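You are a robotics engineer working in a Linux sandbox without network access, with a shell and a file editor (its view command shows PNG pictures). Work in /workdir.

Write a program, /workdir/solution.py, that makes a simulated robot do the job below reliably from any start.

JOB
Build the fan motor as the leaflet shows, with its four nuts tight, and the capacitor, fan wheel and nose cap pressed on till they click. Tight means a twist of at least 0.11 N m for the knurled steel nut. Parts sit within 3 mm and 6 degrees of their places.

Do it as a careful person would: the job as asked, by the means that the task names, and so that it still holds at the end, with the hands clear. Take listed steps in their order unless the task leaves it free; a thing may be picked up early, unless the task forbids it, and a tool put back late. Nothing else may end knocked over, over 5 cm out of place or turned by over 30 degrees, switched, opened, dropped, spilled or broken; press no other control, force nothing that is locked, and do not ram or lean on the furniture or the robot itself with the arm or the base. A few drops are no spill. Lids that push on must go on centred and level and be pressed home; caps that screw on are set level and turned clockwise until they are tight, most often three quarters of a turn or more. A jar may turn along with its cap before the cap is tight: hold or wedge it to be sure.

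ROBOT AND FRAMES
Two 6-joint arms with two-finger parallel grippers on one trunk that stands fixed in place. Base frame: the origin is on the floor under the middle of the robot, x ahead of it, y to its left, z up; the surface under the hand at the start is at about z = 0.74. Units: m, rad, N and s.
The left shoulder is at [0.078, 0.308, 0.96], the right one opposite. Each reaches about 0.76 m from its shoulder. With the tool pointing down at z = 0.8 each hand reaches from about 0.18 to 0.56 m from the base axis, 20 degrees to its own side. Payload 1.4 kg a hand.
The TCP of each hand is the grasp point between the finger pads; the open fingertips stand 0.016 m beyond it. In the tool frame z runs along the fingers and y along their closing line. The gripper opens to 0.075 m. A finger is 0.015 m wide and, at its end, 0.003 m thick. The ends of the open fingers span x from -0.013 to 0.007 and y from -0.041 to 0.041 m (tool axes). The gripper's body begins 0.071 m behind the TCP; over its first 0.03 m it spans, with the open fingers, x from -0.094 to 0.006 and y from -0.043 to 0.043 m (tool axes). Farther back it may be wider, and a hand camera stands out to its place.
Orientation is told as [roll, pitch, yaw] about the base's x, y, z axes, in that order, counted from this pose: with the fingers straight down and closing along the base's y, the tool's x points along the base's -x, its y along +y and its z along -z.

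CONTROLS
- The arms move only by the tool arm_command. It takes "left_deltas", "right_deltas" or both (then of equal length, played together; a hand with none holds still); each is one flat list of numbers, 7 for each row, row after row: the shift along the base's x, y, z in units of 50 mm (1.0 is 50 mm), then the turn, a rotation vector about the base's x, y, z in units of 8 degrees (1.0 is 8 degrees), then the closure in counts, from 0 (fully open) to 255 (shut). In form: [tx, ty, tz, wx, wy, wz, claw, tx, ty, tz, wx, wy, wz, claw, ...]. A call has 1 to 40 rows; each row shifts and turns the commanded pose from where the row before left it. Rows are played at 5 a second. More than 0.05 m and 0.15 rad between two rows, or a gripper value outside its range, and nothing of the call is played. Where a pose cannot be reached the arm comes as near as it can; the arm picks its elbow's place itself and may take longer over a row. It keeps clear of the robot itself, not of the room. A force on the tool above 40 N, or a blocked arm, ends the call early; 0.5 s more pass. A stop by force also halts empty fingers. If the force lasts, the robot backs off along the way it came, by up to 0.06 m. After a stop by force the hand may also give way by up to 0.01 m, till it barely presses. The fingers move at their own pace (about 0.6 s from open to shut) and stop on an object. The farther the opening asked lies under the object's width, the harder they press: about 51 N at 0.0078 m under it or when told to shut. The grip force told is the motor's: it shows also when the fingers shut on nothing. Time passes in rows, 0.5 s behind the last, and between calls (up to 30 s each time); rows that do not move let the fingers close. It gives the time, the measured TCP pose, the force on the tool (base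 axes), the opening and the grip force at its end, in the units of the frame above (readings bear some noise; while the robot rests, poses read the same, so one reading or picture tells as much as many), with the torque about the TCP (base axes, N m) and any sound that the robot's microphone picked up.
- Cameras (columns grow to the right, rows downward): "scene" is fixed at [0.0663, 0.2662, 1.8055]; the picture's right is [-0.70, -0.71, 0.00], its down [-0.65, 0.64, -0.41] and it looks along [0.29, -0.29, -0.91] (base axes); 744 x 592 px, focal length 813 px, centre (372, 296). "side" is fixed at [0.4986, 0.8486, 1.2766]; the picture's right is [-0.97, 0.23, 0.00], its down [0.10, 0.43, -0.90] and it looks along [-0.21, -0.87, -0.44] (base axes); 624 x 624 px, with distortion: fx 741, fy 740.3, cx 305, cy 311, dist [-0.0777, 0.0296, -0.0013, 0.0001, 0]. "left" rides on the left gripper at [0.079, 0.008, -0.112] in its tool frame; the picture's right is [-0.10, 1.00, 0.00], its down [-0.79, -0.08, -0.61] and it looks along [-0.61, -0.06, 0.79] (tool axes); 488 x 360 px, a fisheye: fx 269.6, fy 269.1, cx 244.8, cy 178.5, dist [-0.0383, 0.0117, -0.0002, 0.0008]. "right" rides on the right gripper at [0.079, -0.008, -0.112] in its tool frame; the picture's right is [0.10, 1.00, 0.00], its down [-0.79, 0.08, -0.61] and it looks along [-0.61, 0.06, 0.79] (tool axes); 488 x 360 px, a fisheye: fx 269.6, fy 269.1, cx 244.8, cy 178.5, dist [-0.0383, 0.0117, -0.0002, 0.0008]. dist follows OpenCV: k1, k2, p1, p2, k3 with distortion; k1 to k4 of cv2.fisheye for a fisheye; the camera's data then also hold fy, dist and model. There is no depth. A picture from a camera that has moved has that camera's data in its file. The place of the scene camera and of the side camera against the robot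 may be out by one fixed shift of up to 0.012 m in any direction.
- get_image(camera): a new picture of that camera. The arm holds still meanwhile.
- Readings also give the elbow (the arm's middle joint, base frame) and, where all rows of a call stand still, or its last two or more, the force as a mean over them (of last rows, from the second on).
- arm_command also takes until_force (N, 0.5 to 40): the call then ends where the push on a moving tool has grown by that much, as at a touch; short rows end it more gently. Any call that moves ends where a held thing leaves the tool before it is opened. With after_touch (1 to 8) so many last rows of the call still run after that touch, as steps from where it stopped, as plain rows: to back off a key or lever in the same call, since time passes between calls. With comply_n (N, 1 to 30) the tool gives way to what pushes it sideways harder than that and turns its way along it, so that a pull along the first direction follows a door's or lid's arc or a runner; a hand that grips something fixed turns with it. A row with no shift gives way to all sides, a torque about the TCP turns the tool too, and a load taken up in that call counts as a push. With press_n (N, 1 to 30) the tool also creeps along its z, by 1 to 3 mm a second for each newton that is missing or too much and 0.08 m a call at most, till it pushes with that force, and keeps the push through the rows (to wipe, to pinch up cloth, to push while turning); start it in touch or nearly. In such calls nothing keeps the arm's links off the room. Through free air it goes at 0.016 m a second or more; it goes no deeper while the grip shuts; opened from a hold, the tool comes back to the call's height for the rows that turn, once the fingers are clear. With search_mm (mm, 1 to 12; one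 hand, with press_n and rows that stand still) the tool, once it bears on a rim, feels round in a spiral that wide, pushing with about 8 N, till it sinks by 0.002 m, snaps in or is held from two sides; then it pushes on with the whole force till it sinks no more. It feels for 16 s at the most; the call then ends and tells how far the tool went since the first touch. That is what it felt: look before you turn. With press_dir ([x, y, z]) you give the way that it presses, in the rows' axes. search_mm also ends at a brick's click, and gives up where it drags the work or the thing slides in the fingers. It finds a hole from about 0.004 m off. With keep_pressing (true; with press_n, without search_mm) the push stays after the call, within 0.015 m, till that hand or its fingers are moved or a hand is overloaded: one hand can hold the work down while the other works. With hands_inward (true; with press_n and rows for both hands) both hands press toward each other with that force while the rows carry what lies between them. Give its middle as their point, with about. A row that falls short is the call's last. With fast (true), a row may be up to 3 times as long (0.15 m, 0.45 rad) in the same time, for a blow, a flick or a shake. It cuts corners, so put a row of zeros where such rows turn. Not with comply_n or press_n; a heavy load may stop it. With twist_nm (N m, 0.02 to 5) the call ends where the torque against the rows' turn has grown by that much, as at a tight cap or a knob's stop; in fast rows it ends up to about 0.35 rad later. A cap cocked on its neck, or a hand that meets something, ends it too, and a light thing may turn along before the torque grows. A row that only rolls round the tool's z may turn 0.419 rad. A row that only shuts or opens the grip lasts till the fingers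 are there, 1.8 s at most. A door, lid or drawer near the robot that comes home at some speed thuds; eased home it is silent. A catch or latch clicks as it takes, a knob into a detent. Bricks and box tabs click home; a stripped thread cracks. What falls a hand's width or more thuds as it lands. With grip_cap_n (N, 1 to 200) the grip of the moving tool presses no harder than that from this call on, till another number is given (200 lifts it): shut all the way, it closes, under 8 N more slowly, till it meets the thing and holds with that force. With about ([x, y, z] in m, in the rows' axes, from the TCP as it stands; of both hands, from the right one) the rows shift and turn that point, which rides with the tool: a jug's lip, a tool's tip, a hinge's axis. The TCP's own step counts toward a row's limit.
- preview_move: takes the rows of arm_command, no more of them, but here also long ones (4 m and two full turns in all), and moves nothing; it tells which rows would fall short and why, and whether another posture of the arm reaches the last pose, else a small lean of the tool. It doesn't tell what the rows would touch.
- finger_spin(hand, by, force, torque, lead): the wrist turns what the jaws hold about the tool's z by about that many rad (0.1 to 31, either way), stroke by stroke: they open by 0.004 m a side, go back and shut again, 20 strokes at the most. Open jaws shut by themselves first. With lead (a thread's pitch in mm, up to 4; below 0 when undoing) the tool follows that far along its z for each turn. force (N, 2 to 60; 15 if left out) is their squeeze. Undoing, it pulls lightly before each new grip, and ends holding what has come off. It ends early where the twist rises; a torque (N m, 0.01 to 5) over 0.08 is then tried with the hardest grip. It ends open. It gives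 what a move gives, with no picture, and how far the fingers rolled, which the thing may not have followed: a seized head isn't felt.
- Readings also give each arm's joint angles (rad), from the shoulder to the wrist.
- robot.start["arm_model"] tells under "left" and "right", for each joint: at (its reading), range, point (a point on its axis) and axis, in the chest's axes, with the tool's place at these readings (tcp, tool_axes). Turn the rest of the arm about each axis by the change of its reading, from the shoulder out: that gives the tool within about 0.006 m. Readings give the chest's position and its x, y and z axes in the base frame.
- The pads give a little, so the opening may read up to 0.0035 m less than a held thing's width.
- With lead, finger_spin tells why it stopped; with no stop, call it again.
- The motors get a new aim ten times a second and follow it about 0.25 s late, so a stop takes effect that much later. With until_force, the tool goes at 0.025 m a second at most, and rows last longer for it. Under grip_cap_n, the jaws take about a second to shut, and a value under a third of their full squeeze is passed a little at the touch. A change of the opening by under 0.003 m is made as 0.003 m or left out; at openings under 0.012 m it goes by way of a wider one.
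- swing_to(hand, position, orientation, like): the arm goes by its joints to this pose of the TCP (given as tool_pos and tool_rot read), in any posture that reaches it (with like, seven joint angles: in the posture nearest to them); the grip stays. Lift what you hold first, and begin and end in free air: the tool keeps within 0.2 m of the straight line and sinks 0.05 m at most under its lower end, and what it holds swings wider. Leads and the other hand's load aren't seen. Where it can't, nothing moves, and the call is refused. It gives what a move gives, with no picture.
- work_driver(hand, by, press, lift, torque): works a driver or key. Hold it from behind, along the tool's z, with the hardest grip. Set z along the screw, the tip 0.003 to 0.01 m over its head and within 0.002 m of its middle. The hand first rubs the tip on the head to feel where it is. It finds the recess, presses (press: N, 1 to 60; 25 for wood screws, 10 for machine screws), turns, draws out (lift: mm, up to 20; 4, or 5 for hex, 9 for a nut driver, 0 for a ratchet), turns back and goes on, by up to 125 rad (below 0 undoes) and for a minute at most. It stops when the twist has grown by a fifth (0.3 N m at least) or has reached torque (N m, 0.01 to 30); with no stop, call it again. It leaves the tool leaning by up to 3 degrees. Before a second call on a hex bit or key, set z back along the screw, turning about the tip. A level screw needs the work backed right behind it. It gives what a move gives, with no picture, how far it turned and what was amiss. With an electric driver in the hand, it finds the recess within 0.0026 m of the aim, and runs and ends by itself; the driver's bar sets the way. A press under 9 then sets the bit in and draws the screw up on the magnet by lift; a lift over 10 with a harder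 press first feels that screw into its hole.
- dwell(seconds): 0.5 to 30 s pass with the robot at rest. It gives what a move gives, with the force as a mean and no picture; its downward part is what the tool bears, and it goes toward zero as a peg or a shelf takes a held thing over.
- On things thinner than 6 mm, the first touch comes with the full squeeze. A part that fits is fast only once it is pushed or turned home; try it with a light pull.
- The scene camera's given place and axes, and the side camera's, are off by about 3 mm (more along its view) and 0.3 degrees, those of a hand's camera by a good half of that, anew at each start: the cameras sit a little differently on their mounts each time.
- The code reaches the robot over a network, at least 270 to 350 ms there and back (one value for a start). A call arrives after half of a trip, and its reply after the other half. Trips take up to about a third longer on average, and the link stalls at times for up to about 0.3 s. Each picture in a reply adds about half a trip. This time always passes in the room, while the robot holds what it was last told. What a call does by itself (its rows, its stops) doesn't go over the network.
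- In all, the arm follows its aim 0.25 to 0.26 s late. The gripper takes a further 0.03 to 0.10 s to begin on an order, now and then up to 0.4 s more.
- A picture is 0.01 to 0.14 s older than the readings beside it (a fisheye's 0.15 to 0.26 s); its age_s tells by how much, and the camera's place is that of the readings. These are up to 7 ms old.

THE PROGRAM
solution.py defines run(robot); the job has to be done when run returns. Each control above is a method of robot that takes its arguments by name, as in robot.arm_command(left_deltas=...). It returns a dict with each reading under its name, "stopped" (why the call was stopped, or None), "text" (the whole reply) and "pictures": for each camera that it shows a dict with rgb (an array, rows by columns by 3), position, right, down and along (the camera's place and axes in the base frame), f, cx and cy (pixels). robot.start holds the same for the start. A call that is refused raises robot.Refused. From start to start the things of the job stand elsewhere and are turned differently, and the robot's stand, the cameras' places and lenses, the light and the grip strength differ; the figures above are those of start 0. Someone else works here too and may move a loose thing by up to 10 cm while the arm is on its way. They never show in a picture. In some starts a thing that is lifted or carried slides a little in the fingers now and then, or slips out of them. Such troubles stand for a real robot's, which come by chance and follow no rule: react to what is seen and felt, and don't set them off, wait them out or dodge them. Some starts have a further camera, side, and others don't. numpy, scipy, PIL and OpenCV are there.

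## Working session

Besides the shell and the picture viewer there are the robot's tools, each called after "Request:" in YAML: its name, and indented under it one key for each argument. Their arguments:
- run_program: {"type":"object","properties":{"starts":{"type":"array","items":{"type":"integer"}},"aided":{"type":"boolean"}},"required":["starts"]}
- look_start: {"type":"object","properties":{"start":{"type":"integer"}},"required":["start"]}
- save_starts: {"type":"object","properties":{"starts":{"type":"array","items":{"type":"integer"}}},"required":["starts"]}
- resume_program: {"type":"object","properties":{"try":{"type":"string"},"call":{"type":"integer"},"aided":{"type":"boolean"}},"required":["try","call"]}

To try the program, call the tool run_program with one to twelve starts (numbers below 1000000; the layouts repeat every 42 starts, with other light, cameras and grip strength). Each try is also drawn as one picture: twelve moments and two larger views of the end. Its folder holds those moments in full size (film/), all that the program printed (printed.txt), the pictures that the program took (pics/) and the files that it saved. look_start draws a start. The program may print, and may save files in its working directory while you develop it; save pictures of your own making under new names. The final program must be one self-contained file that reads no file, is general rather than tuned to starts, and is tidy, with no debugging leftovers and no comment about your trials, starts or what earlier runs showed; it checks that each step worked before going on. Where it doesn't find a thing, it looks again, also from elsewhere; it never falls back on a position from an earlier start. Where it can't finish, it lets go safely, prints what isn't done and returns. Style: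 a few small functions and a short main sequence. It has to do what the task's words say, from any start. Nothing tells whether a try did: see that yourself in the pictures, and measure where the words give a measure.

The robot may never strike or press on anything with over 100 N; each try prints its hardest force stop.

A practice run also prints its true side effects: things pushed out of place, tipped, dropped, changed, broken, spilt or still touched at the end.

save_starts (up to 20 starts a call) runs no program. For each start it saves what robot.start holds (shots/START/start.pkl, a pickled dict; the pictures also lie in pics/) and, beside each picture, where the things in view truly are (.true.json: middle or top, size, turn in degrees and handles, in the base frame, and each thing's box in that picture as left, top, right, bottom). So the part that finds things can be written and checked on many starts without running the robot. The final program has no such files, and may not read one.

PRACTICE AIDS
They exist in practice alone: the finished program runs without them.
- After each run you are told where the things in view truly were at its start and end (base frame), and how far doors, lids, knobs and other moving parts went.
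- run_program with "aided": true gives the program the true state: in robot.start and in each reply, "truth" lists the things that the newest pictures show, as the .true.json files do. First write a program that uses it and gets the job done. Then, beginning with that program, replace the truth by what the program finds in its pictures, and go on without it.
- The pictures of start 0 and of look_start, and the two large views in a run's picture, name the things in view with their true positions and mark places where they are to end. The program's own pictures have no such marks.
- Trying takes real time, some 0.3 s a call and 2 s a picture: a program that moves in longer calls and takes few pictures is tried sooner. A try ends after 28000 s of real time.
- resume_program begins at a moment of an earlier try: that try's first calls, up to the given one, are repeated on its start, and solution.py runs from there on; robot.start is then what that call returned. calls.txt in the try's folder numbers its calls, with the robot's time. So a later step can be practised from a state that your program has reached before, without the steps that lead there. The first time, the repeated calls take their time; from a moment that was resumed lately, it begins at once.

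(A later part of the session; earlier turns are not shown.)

```bash
cd /workdir && cat xc.py && wc -l src/*.py solution.py && python3 -m py_compile solution.py && ls runs | tail -15
```

```text
_tighten=tighten
def tighten(cell,nut):
    if sum(p.kind is NUT and p.seat is not None for p in cell.parts)<4: return
    _tighten(cell,nut)
    if PUSH:
        PUSH.pop(); log('DISPLACE'); plate=[p for p in cell.parts if p.kind is PLATE][0]; plate.pose=cell.motor@plate.seat
        move=Planner(cell,plate,plate.seat).to_seat(plate.pose); log_move(plate,move); arm=move.arm
        take(cell,plate,move); arm.go(raised(arm.tool,.02)); goal=frame((.009,-.004,0),Z*7*DEG)@plate.seat
        arm.settle(holding(arm,goal,.015),MM); arm.go(holding(arm,goal,.003),speed=.015); let_go(arm)
PUSH=[]
def run(robot):
    LIMIT.update(real=5400,each=9)
    h=int(abs(robot.start['left_tool_pos'][0]+robot.start['right_tool_pos'][1])*1e4+.5)
    k=[0,2,1,2,0,3][h%6]; NUT.seats.append(NUT.seats.pop(k)); PUSH.extend([1]*(h//6%5<2)); log('stud',k,'push',PUSH)
    go_on(begin(robot))
    76 src/a_head.py
    82 src/b_shape.py
   151 src/c_vision.py
   152 src/d_parts.py
    53 src/e_chain.py
   179 src/e_find.py
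   179 src/f_arm.py
   216 src/g_cell.py
   208 src/h_plan.py
   433 src/i_work.py
  1847 solution.py
  3576 total
036_start242
036_start246
036_start268
037_start56
037_start59
037_start62
037_start63
037_start64
037_start65
037_start66
037_start69
037_start71
037_start75
037_start79
037_start81
```

```bash
cd /workdir && cat src/a_head.py src/b_shape.py src/c_vision.py src/d_parts.py
```

```text
"""Builds the fan motor of the leaflet with two arms, guided by their hand cameras.

All places are in the bench frame: its origin lies on the mat under the motor's shaft, x points
away from the robot, y to its left, z up. Sizes of parts are written in mm, all else is in m and rad.
"""
import functools
import itertools
from collections import namedtuple
from contextlib import suppress

import cv2
import numpy as np
from scipy.spatial import ConvexHull
from scipy.spatial.distance import cdist
from scipy.spatial.transform import Rotation

MM, DEG = 1e-3, np.pi / 180
X, Y, Z = np.eye(3)
RANDOM = np.random.default_rng(0)


class Trouble(Exception):
    """A step did not work."""


# ---------------------------------------------------------------- poses

def frame(shift=(0, 0, 0), turn=(0, 0, 0)):
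    """The 4 x 4 pose with this shift and this rotation vector."""
    pose = np.eye(4)
    pose[:3, :3], pose[:3, 3] = cv2.Rodrigues(np.array(turn, float))[0], shift
    return pose


inv = np.linalg.inv


def carry(pose, points):
    return np.asarray(points) @ pose[:3, :3].T + pose[:3, 3]


def rotvec(pose):
    return Rotation.from_matrix(pose[:3, :3]).as_rotvec()


def twist(step, centre):
    """The motion that turns by step[3:] about a centre and shifts by step[:3]."""
    return frame(centre + step[:3], step[3:]) @ frame(-centre)


def raised(poses, height):
    return frame(Z * height) @ poses


def gap_between(goal, pose):
    """The shift and the turn that take pose to goal."""
    return np.r_[goal[:3, 3] - pose[:3, 3], rotvec(goal @ inv(pose))]


def skew(v):
    return np.cross(np.eye(3), v)


def unit(v):
    return v / (np.linalg.norm(v, axis=-1, keepdims=True) + 1e-12)


def size(v):
    return float(np.linalg.norm(v))


def spread(across, up, tilt, spin):
    """The covariance of a pose, from its doubts in mm and degrees."""
    return np.diag(np.square([across * MM, across * MM, up * MM, tilt * DEG, tilt * DEG, spin * DEG]))


# ---------------------------------------------------------------- shapes

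PLAIN, UNSEEN = (0, 0, 0), None
DARK, LIGHT = (-0.33, -0.33, -0.33), (0.33, 0.33, 0.33)
WOOD, NOT_GREEN, RED, TEAL = (1, 0, -1), (1, -1, 0), (1, -0.5, -0.5), (-1, 0.5, 0.5)


class Solid:
    """A convex body with sample points along its edges.

    key is the way in which its colour differs from what surrounds it, so that only its outline is
    sought; with PLAIN any edge counts, with UNSEEN none.
    """

    def __init__(self, corners, key):
        self.corners, self.key = np.array(corners, float) * MM, key
        hull = ConvexHull(self.corners)
        self.planes = hull.equations[np.unique(hull.equations.round(5), axis=0, return_index=True)[1]]
        self.centre = self.corners.mean(0)
        self.radius = np.linalg.norm(self.corners - self.centre, axis=1).max()
        rows = []
        for face, (corner, others) in enumerate(zip(hull.simplices, hull.neighbors)):
            for k, other in enumerate(others):
                normals = hull.equations[[face, other], :3]
                if face < other and normals[0] @ normals[1] < 0.9999:
                    a, b = self.corners[np.delete(corner, k)]
                    count = int(np.ceil(size(b - a) / (1.5 * MM if size(b - a) < 0.2 else 4 * MM)))
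                    along = (np.arange(count)[:, None] + 0.5) / count
                    rows.append(np.c_[a + along * (b - a), np.tile(np.r_[(b - a) / count, normals.ravel()], (count, 1))])
        self.edges = np.vstack(rows).reshape(-1, 4, 3)  # point, step along the edge, normals of both faces
        self.volume, self.bulky = hull.volume, hull.volume / hull.area > 0.1 * MM
        cell = (4 if self.radius < 0.06 else 10) * MM
        spaced = np.unique((self.edges[:, 0] / cell).round(), axis=0, return_index=True)[1]
        self.points = np.vstack([self.edges[spaced, 0], self.corners[:8]])

    def hides(self, pose, eye, rays):
        """Which of these rays from the eye end behind or in this body."""
        normals = self.planes[:, :3] @ pose[:3, :3].T
        slope = normals @ rays.T + 1e-12
        meet = -(normals @ (eye - pose[:3, 3]) + self.planes[:, 3] + 0.03 * MM)[:, None] / slope
        return np.where(slope < 0, meet, 0).max(0, initial=0) < np.where(slope > 0, meet, 1).min(0, initial=1)


def box(xs, ys, zs, key):
    return Solid(list(itertools.product(xs, ys, zs)), key)


def lathe(profile, key, at=(0, 0)):
    """A round body about an upright axis, from its (radius, height) pairs."""
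    angles = np.arange(28) * 2 * np.pi / 28
    return Solid([(at[0] + r * np.cos(a), at[1] + r * np.sin(a), z) for r, z in profile for a in angles], key)


def rod(radius, low, high, key, at=(0, 0)):
    return lathe([(radius, low), (radius, high)], key, at)


def disc(radius, height, key, at=(0, 0)):
    """The mouth of a hole."""
    return rod(radius, height - 0.02, height + 0.02, key, at)


def moved(motion, bodies):
    return [(solids, motion @ pose) for solids, pose in bodies]


def hidden(bodies, eye, points):
    """Which points are hidden by the bodies, each a list of solids with its pose."""
    out, rays = np.zeros(len(points), bool), points - eye
    placed = [(solid, pose) for solids, pose in bodies for solid in solids]
    if not placed:
        return out
    centres = np.vstack([carry(pose, [solid.centre for solid in solids]) for solids, pose in bodies]) - eye
    along, squares = centres @ rays.T, (rays * rays).sum(1)
    reach = np.clip(along / squares, 0, 1)
    near = reach * (2 * along - reach * squares) > ((centres ** 2).sum(1) - [s.radius ** 2 for s, _ in placed])[:, None]
    for k in np.flatnonzero(near.any(1)):
        solid, pose = placed[k]
        out[near[k]] |= solid.hides(pose, eye, rays[near[k]])
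    return out


# ---------------------------------------------------------------- pictures

FAINT = 7  # the colour step that counts as half an edge in good light
COMPASS = np.array([(np.cos(a), np.sin(a), 0) for a in np.arange(8) * np.pi / 4])


class View:
    """A hand camera's picture, with the camera's pose and the robot's own bodies as seen from there."""

    def __init__(self, picture, pose, riders):
        self.lens, self.pose, self.riders = picture, pose, riders
        self.rgb = cv2.GaussianBlur(picture["rgb"].astype(np.float32), (0, 0), 0.6)
        if riders:
            self.balance()

    @property
    def eye(self):
        return self.pose[:3, 3]

    @property
    def hand(self):
        return moved(self.pose, self.riders)

    def balance(self):
        """Scales the colours so that the mat is a grey of 150."""
        points = np.mgrid[-0.18:0.1:0.01, -0.39:0.37:0.01, 0:1].reshape(3, -1).T
        points = points[self.shows(points)]
        points = points[~hidden(self.hand, self.eye, points)]
        if len(points) > 20:
            self.rgb *= (150 / (np.median(self.colours(self.project(points)), axis=0) + 1)).astype(np.float32)

    def project(self, points):
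        own, lens = (points - self.eye) @ self.pose[:3, :3], self.lens
        off = np.hypot(own[..., 0], own[..., 1]) + 1e-12
        angle = np.minimum(np.arctan2(off, own[..., 2]), 1.5)
        bent = angle * np.polyval(np.r_[lens["dist"][::-1], 1], angle ** 2)
        return own[..., :2] * (bent / off)[..., None] * [lens["f"], lens["fy"]] + [lens["cx"], lens["cy"]]

    def rays(self, pixels):
        lens = self.lens
        flat = (np.asarray(pixels, float) - [lens["cx"], lens["cy"]]) / [lens["f"], lens["fy"]]
        bent = angle = np.linalg.norm(flat, axis=-1, keepdims=True)
        for _ in range(5):
            angle = bent / np.polyval(np.r_[lens["dist"][::-1], 1], angle ** 2)
        return np.concatenate([unit(flat) * np.sin(angle), np.cos(angle)], -1) @ self.pose[:3, :3].T

    def shows(self, points):
        middle = np.array(self.rgb.shape[1::-1]) / 2
        off = self.project(points) - middle
        return (np.abs(off) < middle - 4).all(-1) & (np.linalg.norm(off, axis=-1) < 1.09 * middle[0])

    def colours(self, pixels):
        grid = pixels.astype(np.float32).reshape(len(pixels), -1, 2)
        found = cv2.remap(self.rgb, grid, None, cv2.INTER_LINEAR, borderMode=cv2.BORDER_REPLICATE)
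        return found.reshape(*pixels.shape[:-1], 3)

    def outline(self, bodies, others):
        """Points some 3 pixels apart on the visible edges of the bodies, with their normals and keys."""
        placed = [(s, pose) for solids, pose in bodies for s in solids if s.key is not UNSEEN]
        edges = np.vstack([s.edges @ pose[:3, :3].T + np.outer((1, 0, 0, 0), pose[:3, 3]) for s, pose in placed])
        keys = np.vstack([np.tile(s.key, (len(s.edges), 1)) for s, _ in placed])
        points = edges[:, 0]
        facing = np.einsum("nkj,nj->nk", edges[:, 2:], self.eye - points) > 0
        crease = facing.all(1) & ((edges[:, 2] * edges[:, 3]).sum(1) < 0.6) & ~keys.any(1)
        keep = np.flatnonzero(((facing[:, 0] != facing[:, 1]) | crease) & self.shows(points))
        along = self.project(points[keep] + edges[keep, 1]) - self.project(points[keep])
        spaced = np.diff(np.cumsum(np.linalg.norm(along, axis=1)) // 3, prepend=0) > 0
        keep, along = keep[spaced], along[spaced]
        seen = ~hidden(bodies + others + self.hand, self.eye, points[keep])
        keep, normals = keep[seen], unit(along[seen]) @ [[0, 1], [-1, 0]]
        outward = self.project(points[keep] + MM * (edges[keep, 2] + edges[keep, 3])) - self.project(points[keep])
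        return points[keep], normals * np.where((normals * outward).sum(1) < 0, -1, 1)[:, None], keys[keep]

    def edges_near(self, points, normals, keys, reach):
        """The strongest colour steps along each normal: their offsets in pixels and their weights."""
        steps = np.arange(-reach - 1.5, reach + 1.6, 0.5)
        lines = self.project(points)[:, None] + steps[:, None] * normals[:, None]
        sideways = (normals @ [[0, 1], [-1, 0]])[:, None]
        colour = sum(self.colours(lines + k * sideways) for k in (-1.2, 0, 1.2)) / 3
        change = colour[:, :-4] - colour[:, 4:]
        light = change.mean(2, keepdims=True)
        plain = np.sqrt(light[..., 0] ** 2 + 4 * ((change - light) ** 2).sum(2))
        strength = np.where(keys.any(1)[:, None], np.einsum("nsj,nj->ns", change, keys), plain)
        left, mid, right = strength[:, :-2], strength[:, 1:-1], strength[:, 2:]
        faint = FAINT * np.clip((colour[:, 3:-3].mean(2) + 20) / 120, 0.6, 1)
        weight = np.where((mid >= left) & (mid > right) & (mid > 0), mid ** 2 / (mid ** 2 + faint ** 2), 0)
        offset = steps[3:-3] + np.clip(0.25 * (left - right) / np.minimum(left - 2 * mid + right, -1e-6), -0.25, 0.25)
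        best = np.argsort(-weight, axis=1)[:, :4]
        return np.take_along_axis(offset, best, 1), np.take_along_axis(weight, best, 1)


def best_step(slopes, offsets, weights, start, tries):
    """The step, in units of its doubt, that puts most outline points on edges; with its information."""
    steps = start + RANDOM.normal(size=(tries, 6)) * (np.arange(tries) > 0)[:, None]
    offsets = offsets + (slopes @ start)[:, None]
    widest = np.clip(0.5 * np.median(np.linalg.norm(slopes, axis=1)), 1.0, 5.0) if tries > 1 else 1.0
    trust = min(0.4, 4 / np.sqrt(len(slopes)))
    squares = (slopes[:, :, None] * slopes[:, None]).reshape(-1, 36)
    for k, width in enumerate(np.r_[np.geomspace(widest, 0.7, 7), 0.6, 0.6, 0.6]):
        miss = (offsets - (steps @ slopes.T)[..., None]).astype(np.float32)
        match = weights * np.exp(-0.5 * (miss / np.float32(width)) ** 2)
        total = match.sum(2) + 0.3
        score = trust * np.log(total / 0.3).sum(1) - 0.5 * (steps ** 2).sum(1)
        keep = np.argsort(-score)[:32 - 3 * k]
        steps, miss, match, total = steps[keep], miss[keep], match[keep], total[keep]
        info = ((1 - 0.3 / total) @ squares).reshape(-1, 6, 6) * trust / width ** 2
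        pull = ((match * miss).sum(2) / total) @ slopes * trust / width ** 2 - steps
        steps = steps + np.linalg.solve(info + np.eye(6), pull[..., None])[..., 0]
    return steps[0], info[0], np.minimum(total[0] - 0.3, 1)


class Fit:
    """The motion that lays some bodies on their edges in the views; doubt is its covariance about a centre.

    quality is the share of their visible outline that lies on edges, weakest that share on their worst
    side, count the number of outline points, info the inverse covariance that the pictures alone give.
    """

    def __init__(self, views, bodies, doubt, centre, others=(), tries=300):
        self.motion, self.step, self.info = np.eye(4), np.zeros(6), np.zeros((6, 6))
        self.quality = self.weakest = self.count = 0
        root = np.linalg.cholesky(doubt)
        for first in (True, False, False):
            rows = [self.measure(view, view.outline(moved(self.motion, bodies), list(others)), centre, root, first)
                    for view in views]
            if not any(rows):
                return
            slopes, sides, offsets, weights = (np.vstack(column) for column in zip(*filter(None, rows)))
            step, info, match = best_step(slopes, offsets, weights, inv(root) @ self.step, tries if first else 1)
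            self.step, self.info = root @ step, inv(root).T @ info @ inv(root)
            self.motion = twist(self.step, centre)
            self.quality, self.count = float(match.mean()), len(match)
            self.weakest = ((match @ sides + 0.3) / (sides.sum(0) + 1)).min()

    @property
    def evidence(self):
        """How many more outline points lie on edges than would by chance."""
        return (self.quality - 0.2) * self.count

    def measure(self, view, outline, centre, root, wide):
        points, normals, keys = outline
        if len(points) < 4:
            return None
        pixels = view.project(points)
        slope = np.stack([((view.project(points + 1e-5 * a) - pixels) * normals).sum(1) / 1e-5 for a in np.eye(3)], 1)
        slopes = np.c_[slope, np.cross(points - centre - self.step[:3], slope)] @ root
        reach = np.clip(2.5 * np.percentile(np.linalg.norm(slopes, axis=1), 80) + 2, 3, 45) if wide else 3
        sides = np.maximum(unit(np.cross(points - view.eye, points - centre - self.step[:3]) * (1, 1, 0)) @ COMPASS.T, 0) ** 4
        return (slopes, sides, *view.edges_near(points, normals, keys, round(reach)))


# ---------------------------------------------------------------- the bench, the hand and the parts

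def slab(xs, zs, ys, key):
    """A body with a four-cornered side view."""
    return Solid([(x, y, z) for x, z in zip(xs, zs) for y in ys], key)


def finger(side, sweep=0):
    """A finger's solids, thickened by the way it opens."""
    stations = [(16, 1.9, -5.5), (5, 4, -15), (-10, 6.5, -24.5), (-25, 12.4, -33.6), (-40, 18.7, -60), (-51, 23.1, -94),
                (-71, 24, -94)]
    return [Solid([(x, y, z) for z, thick, front in pair for x in (7, front) for y in (0, side * (thick + sweep))],
                  DARK if pair[1][0] > -45 else UNSEEN) for pair in zip(stations, stations[1:])]


def blade(angle):
    corners = [(r, side * half, z) for r, half in ((11, 8.4), (74.3, 30.9)) for side in (-1, 1) for z in (-0.6, 0.6)]
    return Solid(carry(frame((0, 0, 8), Z * angle) @ frame(turn=X * 12.5 * DEG), corners), TEAL)


STUDS = [(21, -30), (-21, 30), (21, 30), (-21, -30)]
MAT = (-194.5, 114.2), (-408, 389)
TABLE = -0.011
BENCH = [
    box(*MAT, (-11, -1), NOT_GREEN), box((-230, 400), (-900, 430), (-40, -11), UNSEEN),
    slab((135.7, 136.7, 280.3, 281.3), (-11, -11, 254, 254), (-222.7, 202.9), LIGHT),
    box((150, 350), (215, 420), (-11, 110), UNSEEN), box((132, 350), (-560, -235), (-11, 90), UNSEEN),
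    box((-180, 50), (-720, -520), (-11, 28), UNSEEN), box((-700, -234), (-900, -455), (-40, 48), UNSEEN),
    box((-61.5, -18.5), (-165.5, -144.5), (0, 7.2), DARK), box((44, 76), (-191.5, -147.5), (0, 9), WOOD),
    rod(13.9, 0, 14.2, WOOD, (-60, 250)), rod(11, 0, 8, WOOD, (-10, 140)), rod(12, 0, 5, WOOD, (10, -315)),
    *[rod(2, 0, 6, WOOD, (-150, y)) for y in (144, 195.7, 247.3, 299)],
    *[box((s * 42, s * 50.3), ys, (0, 6.6), WOOD) for s in (-1, 1) for ys in ((-84, -65.5), (31.5, 50))],
    *[box((s * 21.7, s * 40.3), ys, (0, 6.6), WOOD) for s in (-1, 1) for ys in ((-94.1, -85.8), (51.8, 60.1))],
]
BASE = [
    box((-41, 41), (-85, 51), (0, 9), PLAIN), box((-40.5, -27.5), (-20, 20), (9, 9.1), LIGHT),
    rod(13, 9, 17, PLAIN), disc(9, 17, PLAIN),
    box((-21.4, 21.4), (-78.4, -57.6), (9, 25), PLAIN), box((-18.8, 18.8), (-75.8, -60.2), (24.98, 25.02), DARK),
    *[lathe([(5.9, 9), (5.2, 35.8)], PLAIN, at) for at in STUDS], *[rod(2.12, 35.8, 82, PLAIN, at) for at in STUDS],
]
TRUNK = [box((-82, 163), (-433, 433), (794, 857), UNSEEN), rod(45, 857, 1800, UNSEEN),  # in the robot's frame
         *[rod(55, 857, 1020, UNSEEN, (65, y)) for y in (-300, 300)]]
FINGERS = {side: finger(side) for side in (-1, 1)}
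PALM = [box((-94, 8), (-48, 48), (-104, -66), UNSEEN), rod(34, -200, -104, UNSEEN, (-44, 0))]
CAMERA = [box((70, 102), (-24, 24), (-139, -105), UNSEEN), box((-10, 70), (-12, 12), (-134, -118), UNSEEN)]
MOUNTS = {"left": frame((0.0790, 0.0078, -0.1119), (-0.4963, -0.5475, 1.6016)),
          "right": frame((0.0790, -0.0077, -0.1134), (-0.5333, -0.4839, 1.4154))}
ROUND = 24


def hand(opening):
    """The gripper's bodies in the tool frame."""
    return [(FINGERS[side], frame(Y * side * opening / 2)) for side in (-1, 1)] + [(PALM, np.eye(4))]


class Kind:
    """A sort of part, modelled upright with its origin under its middle.

    tint: its first solid's colour where the mat's is a grey of 150. grips: width, height and closing axis (None if
    round) of each place to hold it by. seats: where such parts belong in the motor. depth: their way
    down from the first touch. drop: how far above its seat one is let go. clicks: whether it is pressed
    home from there. turns: how many turns about its axis look alike. tilts: how it can rest.
    stands: whether it can be set down upright.
    """

    def __init__(self, name, solids, tint, grips, seats, depth, drop=0, clicks=False, turns=ROUND, tilts=(0, 90), stands=True):
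        self.name, self.solids, self.tint, self.turns, self.tilts = name, solids, tint, turns, tilts
        self.clicks, self.stands, self.lying = clicks, stands, [tilt for tilt in tilts if 45 < tilt < 135]
        self.grips = [(width * MM, height * MM, axis) for width, height, axis in grips]
        self.seats, self.depth, self.drop = [frame(np.array(seat) * MM) for seat in seats], depth * MM, drop * MM
        self.corners = np.vstack([solid.corners for solid in solids])
        self.radius, self.height = np.linalg.norm(self.corners[:, :2], axis=1).max(), self.corners[:, 2].max()
        self.middle = max(solids, key=lambda solid: solid.volume).centre


BUSH = Kind("bronze bush", [lathe([(7.7, 0), (7.7, 15), (7.1, 16)], WOOD), disc(4.5, 16, DARK)], (125, 88, 40),
            [(15.5, 14, None)], [(0, 0, 10)], 7, 2)
FELT = Kind("felt ring", [rod(15.4, 0, 5.5, PLAIN), disc(8.8, 5.5, DARK)], (175, 168, 125),
            [(28, 4, None)], [(0, 0, 18)], 8, 3, tilts=(0,))
CAPACITOR = Kind("capacitor", [box((-18, 18), (-7.1, 7.1), (7, 33), DARK)]
                 + [box((x - 3.1, x + 3.1), (-0.4, 0.4), (0, 7), PLAIN) for x in (-10, 10)], (42, 42, 46),
                 [(36, 25, X), (14.2, 27, Y)], [(0, -68, 12)], 13, 1, clicks=True, turns=2, tilts=(90,), stands=False)
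CORE = Kind("core", [rod(27, 27, 36, WOOD), rod(27, 0, 9, WOOD), box((-28.9, 28.9), (-37.9, 37.9), (9, 27), PLAIN),
                     disc(18.9, 36, PLAIN)] + [disc(2.9, 27, DARK, at) for at in STUDS], (130, 65, 28),
            [(58, 20, X), (54, 34, None)], [(0, 0, 27)], 46, 1, turns=2, tilts=(0,))
ROTOR = Kind("rotor", [rod(3.9, 0, 92, PLAIN), rod(2.9, 92, 123.5, PLAIN), rod(6.4, 14, 23, PLAIN), rod(16.55, 27, 40.7, PLAIN),
                       lathe([(14.5, 23), (16.5, 25.5), (16.5, 42.2), (14.5, 44.7)], PLAIN)], None,
             [(7.8, 84, None), (33, 34, None)], [(0, 0, 12)], 51, 1, stands=False)
SLEEVE = Kind("sleeve", [rod(5.9, 0, 17.7, DARK), disc(2.6, 17.7, DARK)], (34, 34, 37),
              [(11.8, 14, None)], [(*at, 54) for at in STUDS], 28, 2)
COLLAR = Kind("red collar", [rod(7.1, 0, 13, RED), disc(4.3, 13, DARK)], (125, 40, 38),
              [(14.2, 9, None)], [(0, 0, 56)], 79.5, 5)
PLATE = Kind("bearing plate", [box((-29, 29), (-38, 38), (0, 3.3), PLAIN), rod(10.7, 3.3, 15.6, PLAIN), disc(7.2, 15.6, WOOD),
                               disc(4.4, 15.65, DARK)] + [disc(2.85, 3.3, DARK, at) for at in STUDS], None,
             [(21.4, 11.5, None)], [(0, 0, 72)], 63.5, 1, turns=2, tilts=(0,))
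NUT = Kind("nut", [rod(7.6, 3.1, 13.7, PLAIN), rod(5.5, 0, 3.1, PLAIN), disc(2.4, 13.7, DARK), disc(2.7, 0, DARK)], None,
           [(15, 8, None)], [(*at, 76) for at in STUDS], 6, tilts=(0, 90, 180))
FAN = Kind("fan wheel", [rod(15.6, 0, 26, TEAL), disc(2.9, 26, DARK)] + [blade((k * 120 - 90) * DEG) for k in range(3)],
           (61, 151, 166), [(31, 20, None)], [(0, 0, 103)], 32.5, 1, clicks=True, turns=3, tilts=(0,))
NOSE = Kind("nose cap", [lathe([(11.8, 0), (11.8, 8), (10.9, 13), (8.6, 17.3), (5, 20.3), (1, 21.5)], PLAIN),
                         disc(2.9, 0, DARK)], (230, 236, 255),
            [(23, 8, None)], [(0, 0, 129)], 6.5, 1, clicks=True, tilts=(0, 125, 165))
STEPS = [BUSH, CAPACITOR, FELT, CORE, ROTOR, COLLAR, SLEEVE, PLATE, NUT, FAN, NOSE]


class Part:
    """One part and where it is. seat is its place in the motor once it is there, home where it was taken from."""

    def __init__(self, kind, pose, fit=None):
        self.kind, self.pose, self.fit = kind, pose, fit
        self.quality = fit.quality * fit.count / (fit.count + 10) if fit else 0
        self.seat, self.home, self.twists = None, None, []

    @property
    def body(self):
        return self.kind.solids, self.pose

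    @property
    def middle(self):
        return carry(self.pose, self.kind.middle)


class Obstacles:
    """Bodies gathered so that their distance from others is quickly found."""

    def __init__(self, bodies):
        placed = [(solid, pose) for solids, pose in bodies for solid in solids if solid.bulky]
        self.planes = [solid.planes @ inv(pose) for solid, pose in placed]
        self.centres = np.array([carry(pose, solid.centre) for solid, pose in placed])
        self.radii = np.array([solid.radius for solid, _ in placed])
        self.points = np.vstack([carry(pose, solid.points) for solid, pose in placed])

    def gaps(self, points):
        near = cdist(self.centres, points) < self.radii[:, None] + 0.02
        return [(points[near[k]] @ self.planes[k][:, :3].T + self.planes[k][:, 3]).max(1).min()
                for k in np.flatnonzero(near.any(1))]

    def clear_of(self, point):
        return all(gap > MM for gap in self.gaps(point[None]))

    def gaps_to(self, other, pose):
        """The gaps, up to 2 cm, between these solids and the other ones, were those at this pose."""
        return np.minimum([0.02] + self.gaps(carry(pose, other.points)) + other.gaps(carry(inv(pose), self.points)), 0.02)


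@functools.lru_cache(32)
def swept_hand(least, most):
    """The room that the hand takes as it opens from one width to another."""
    fingers = [(finger(side, (most - least) / 2 / MM), frame(Y * side * least / 2)) for side in (-1, 1)]
    return Obstacles(fingers + [(PALM + CAMERA, np.eye(4))])
```

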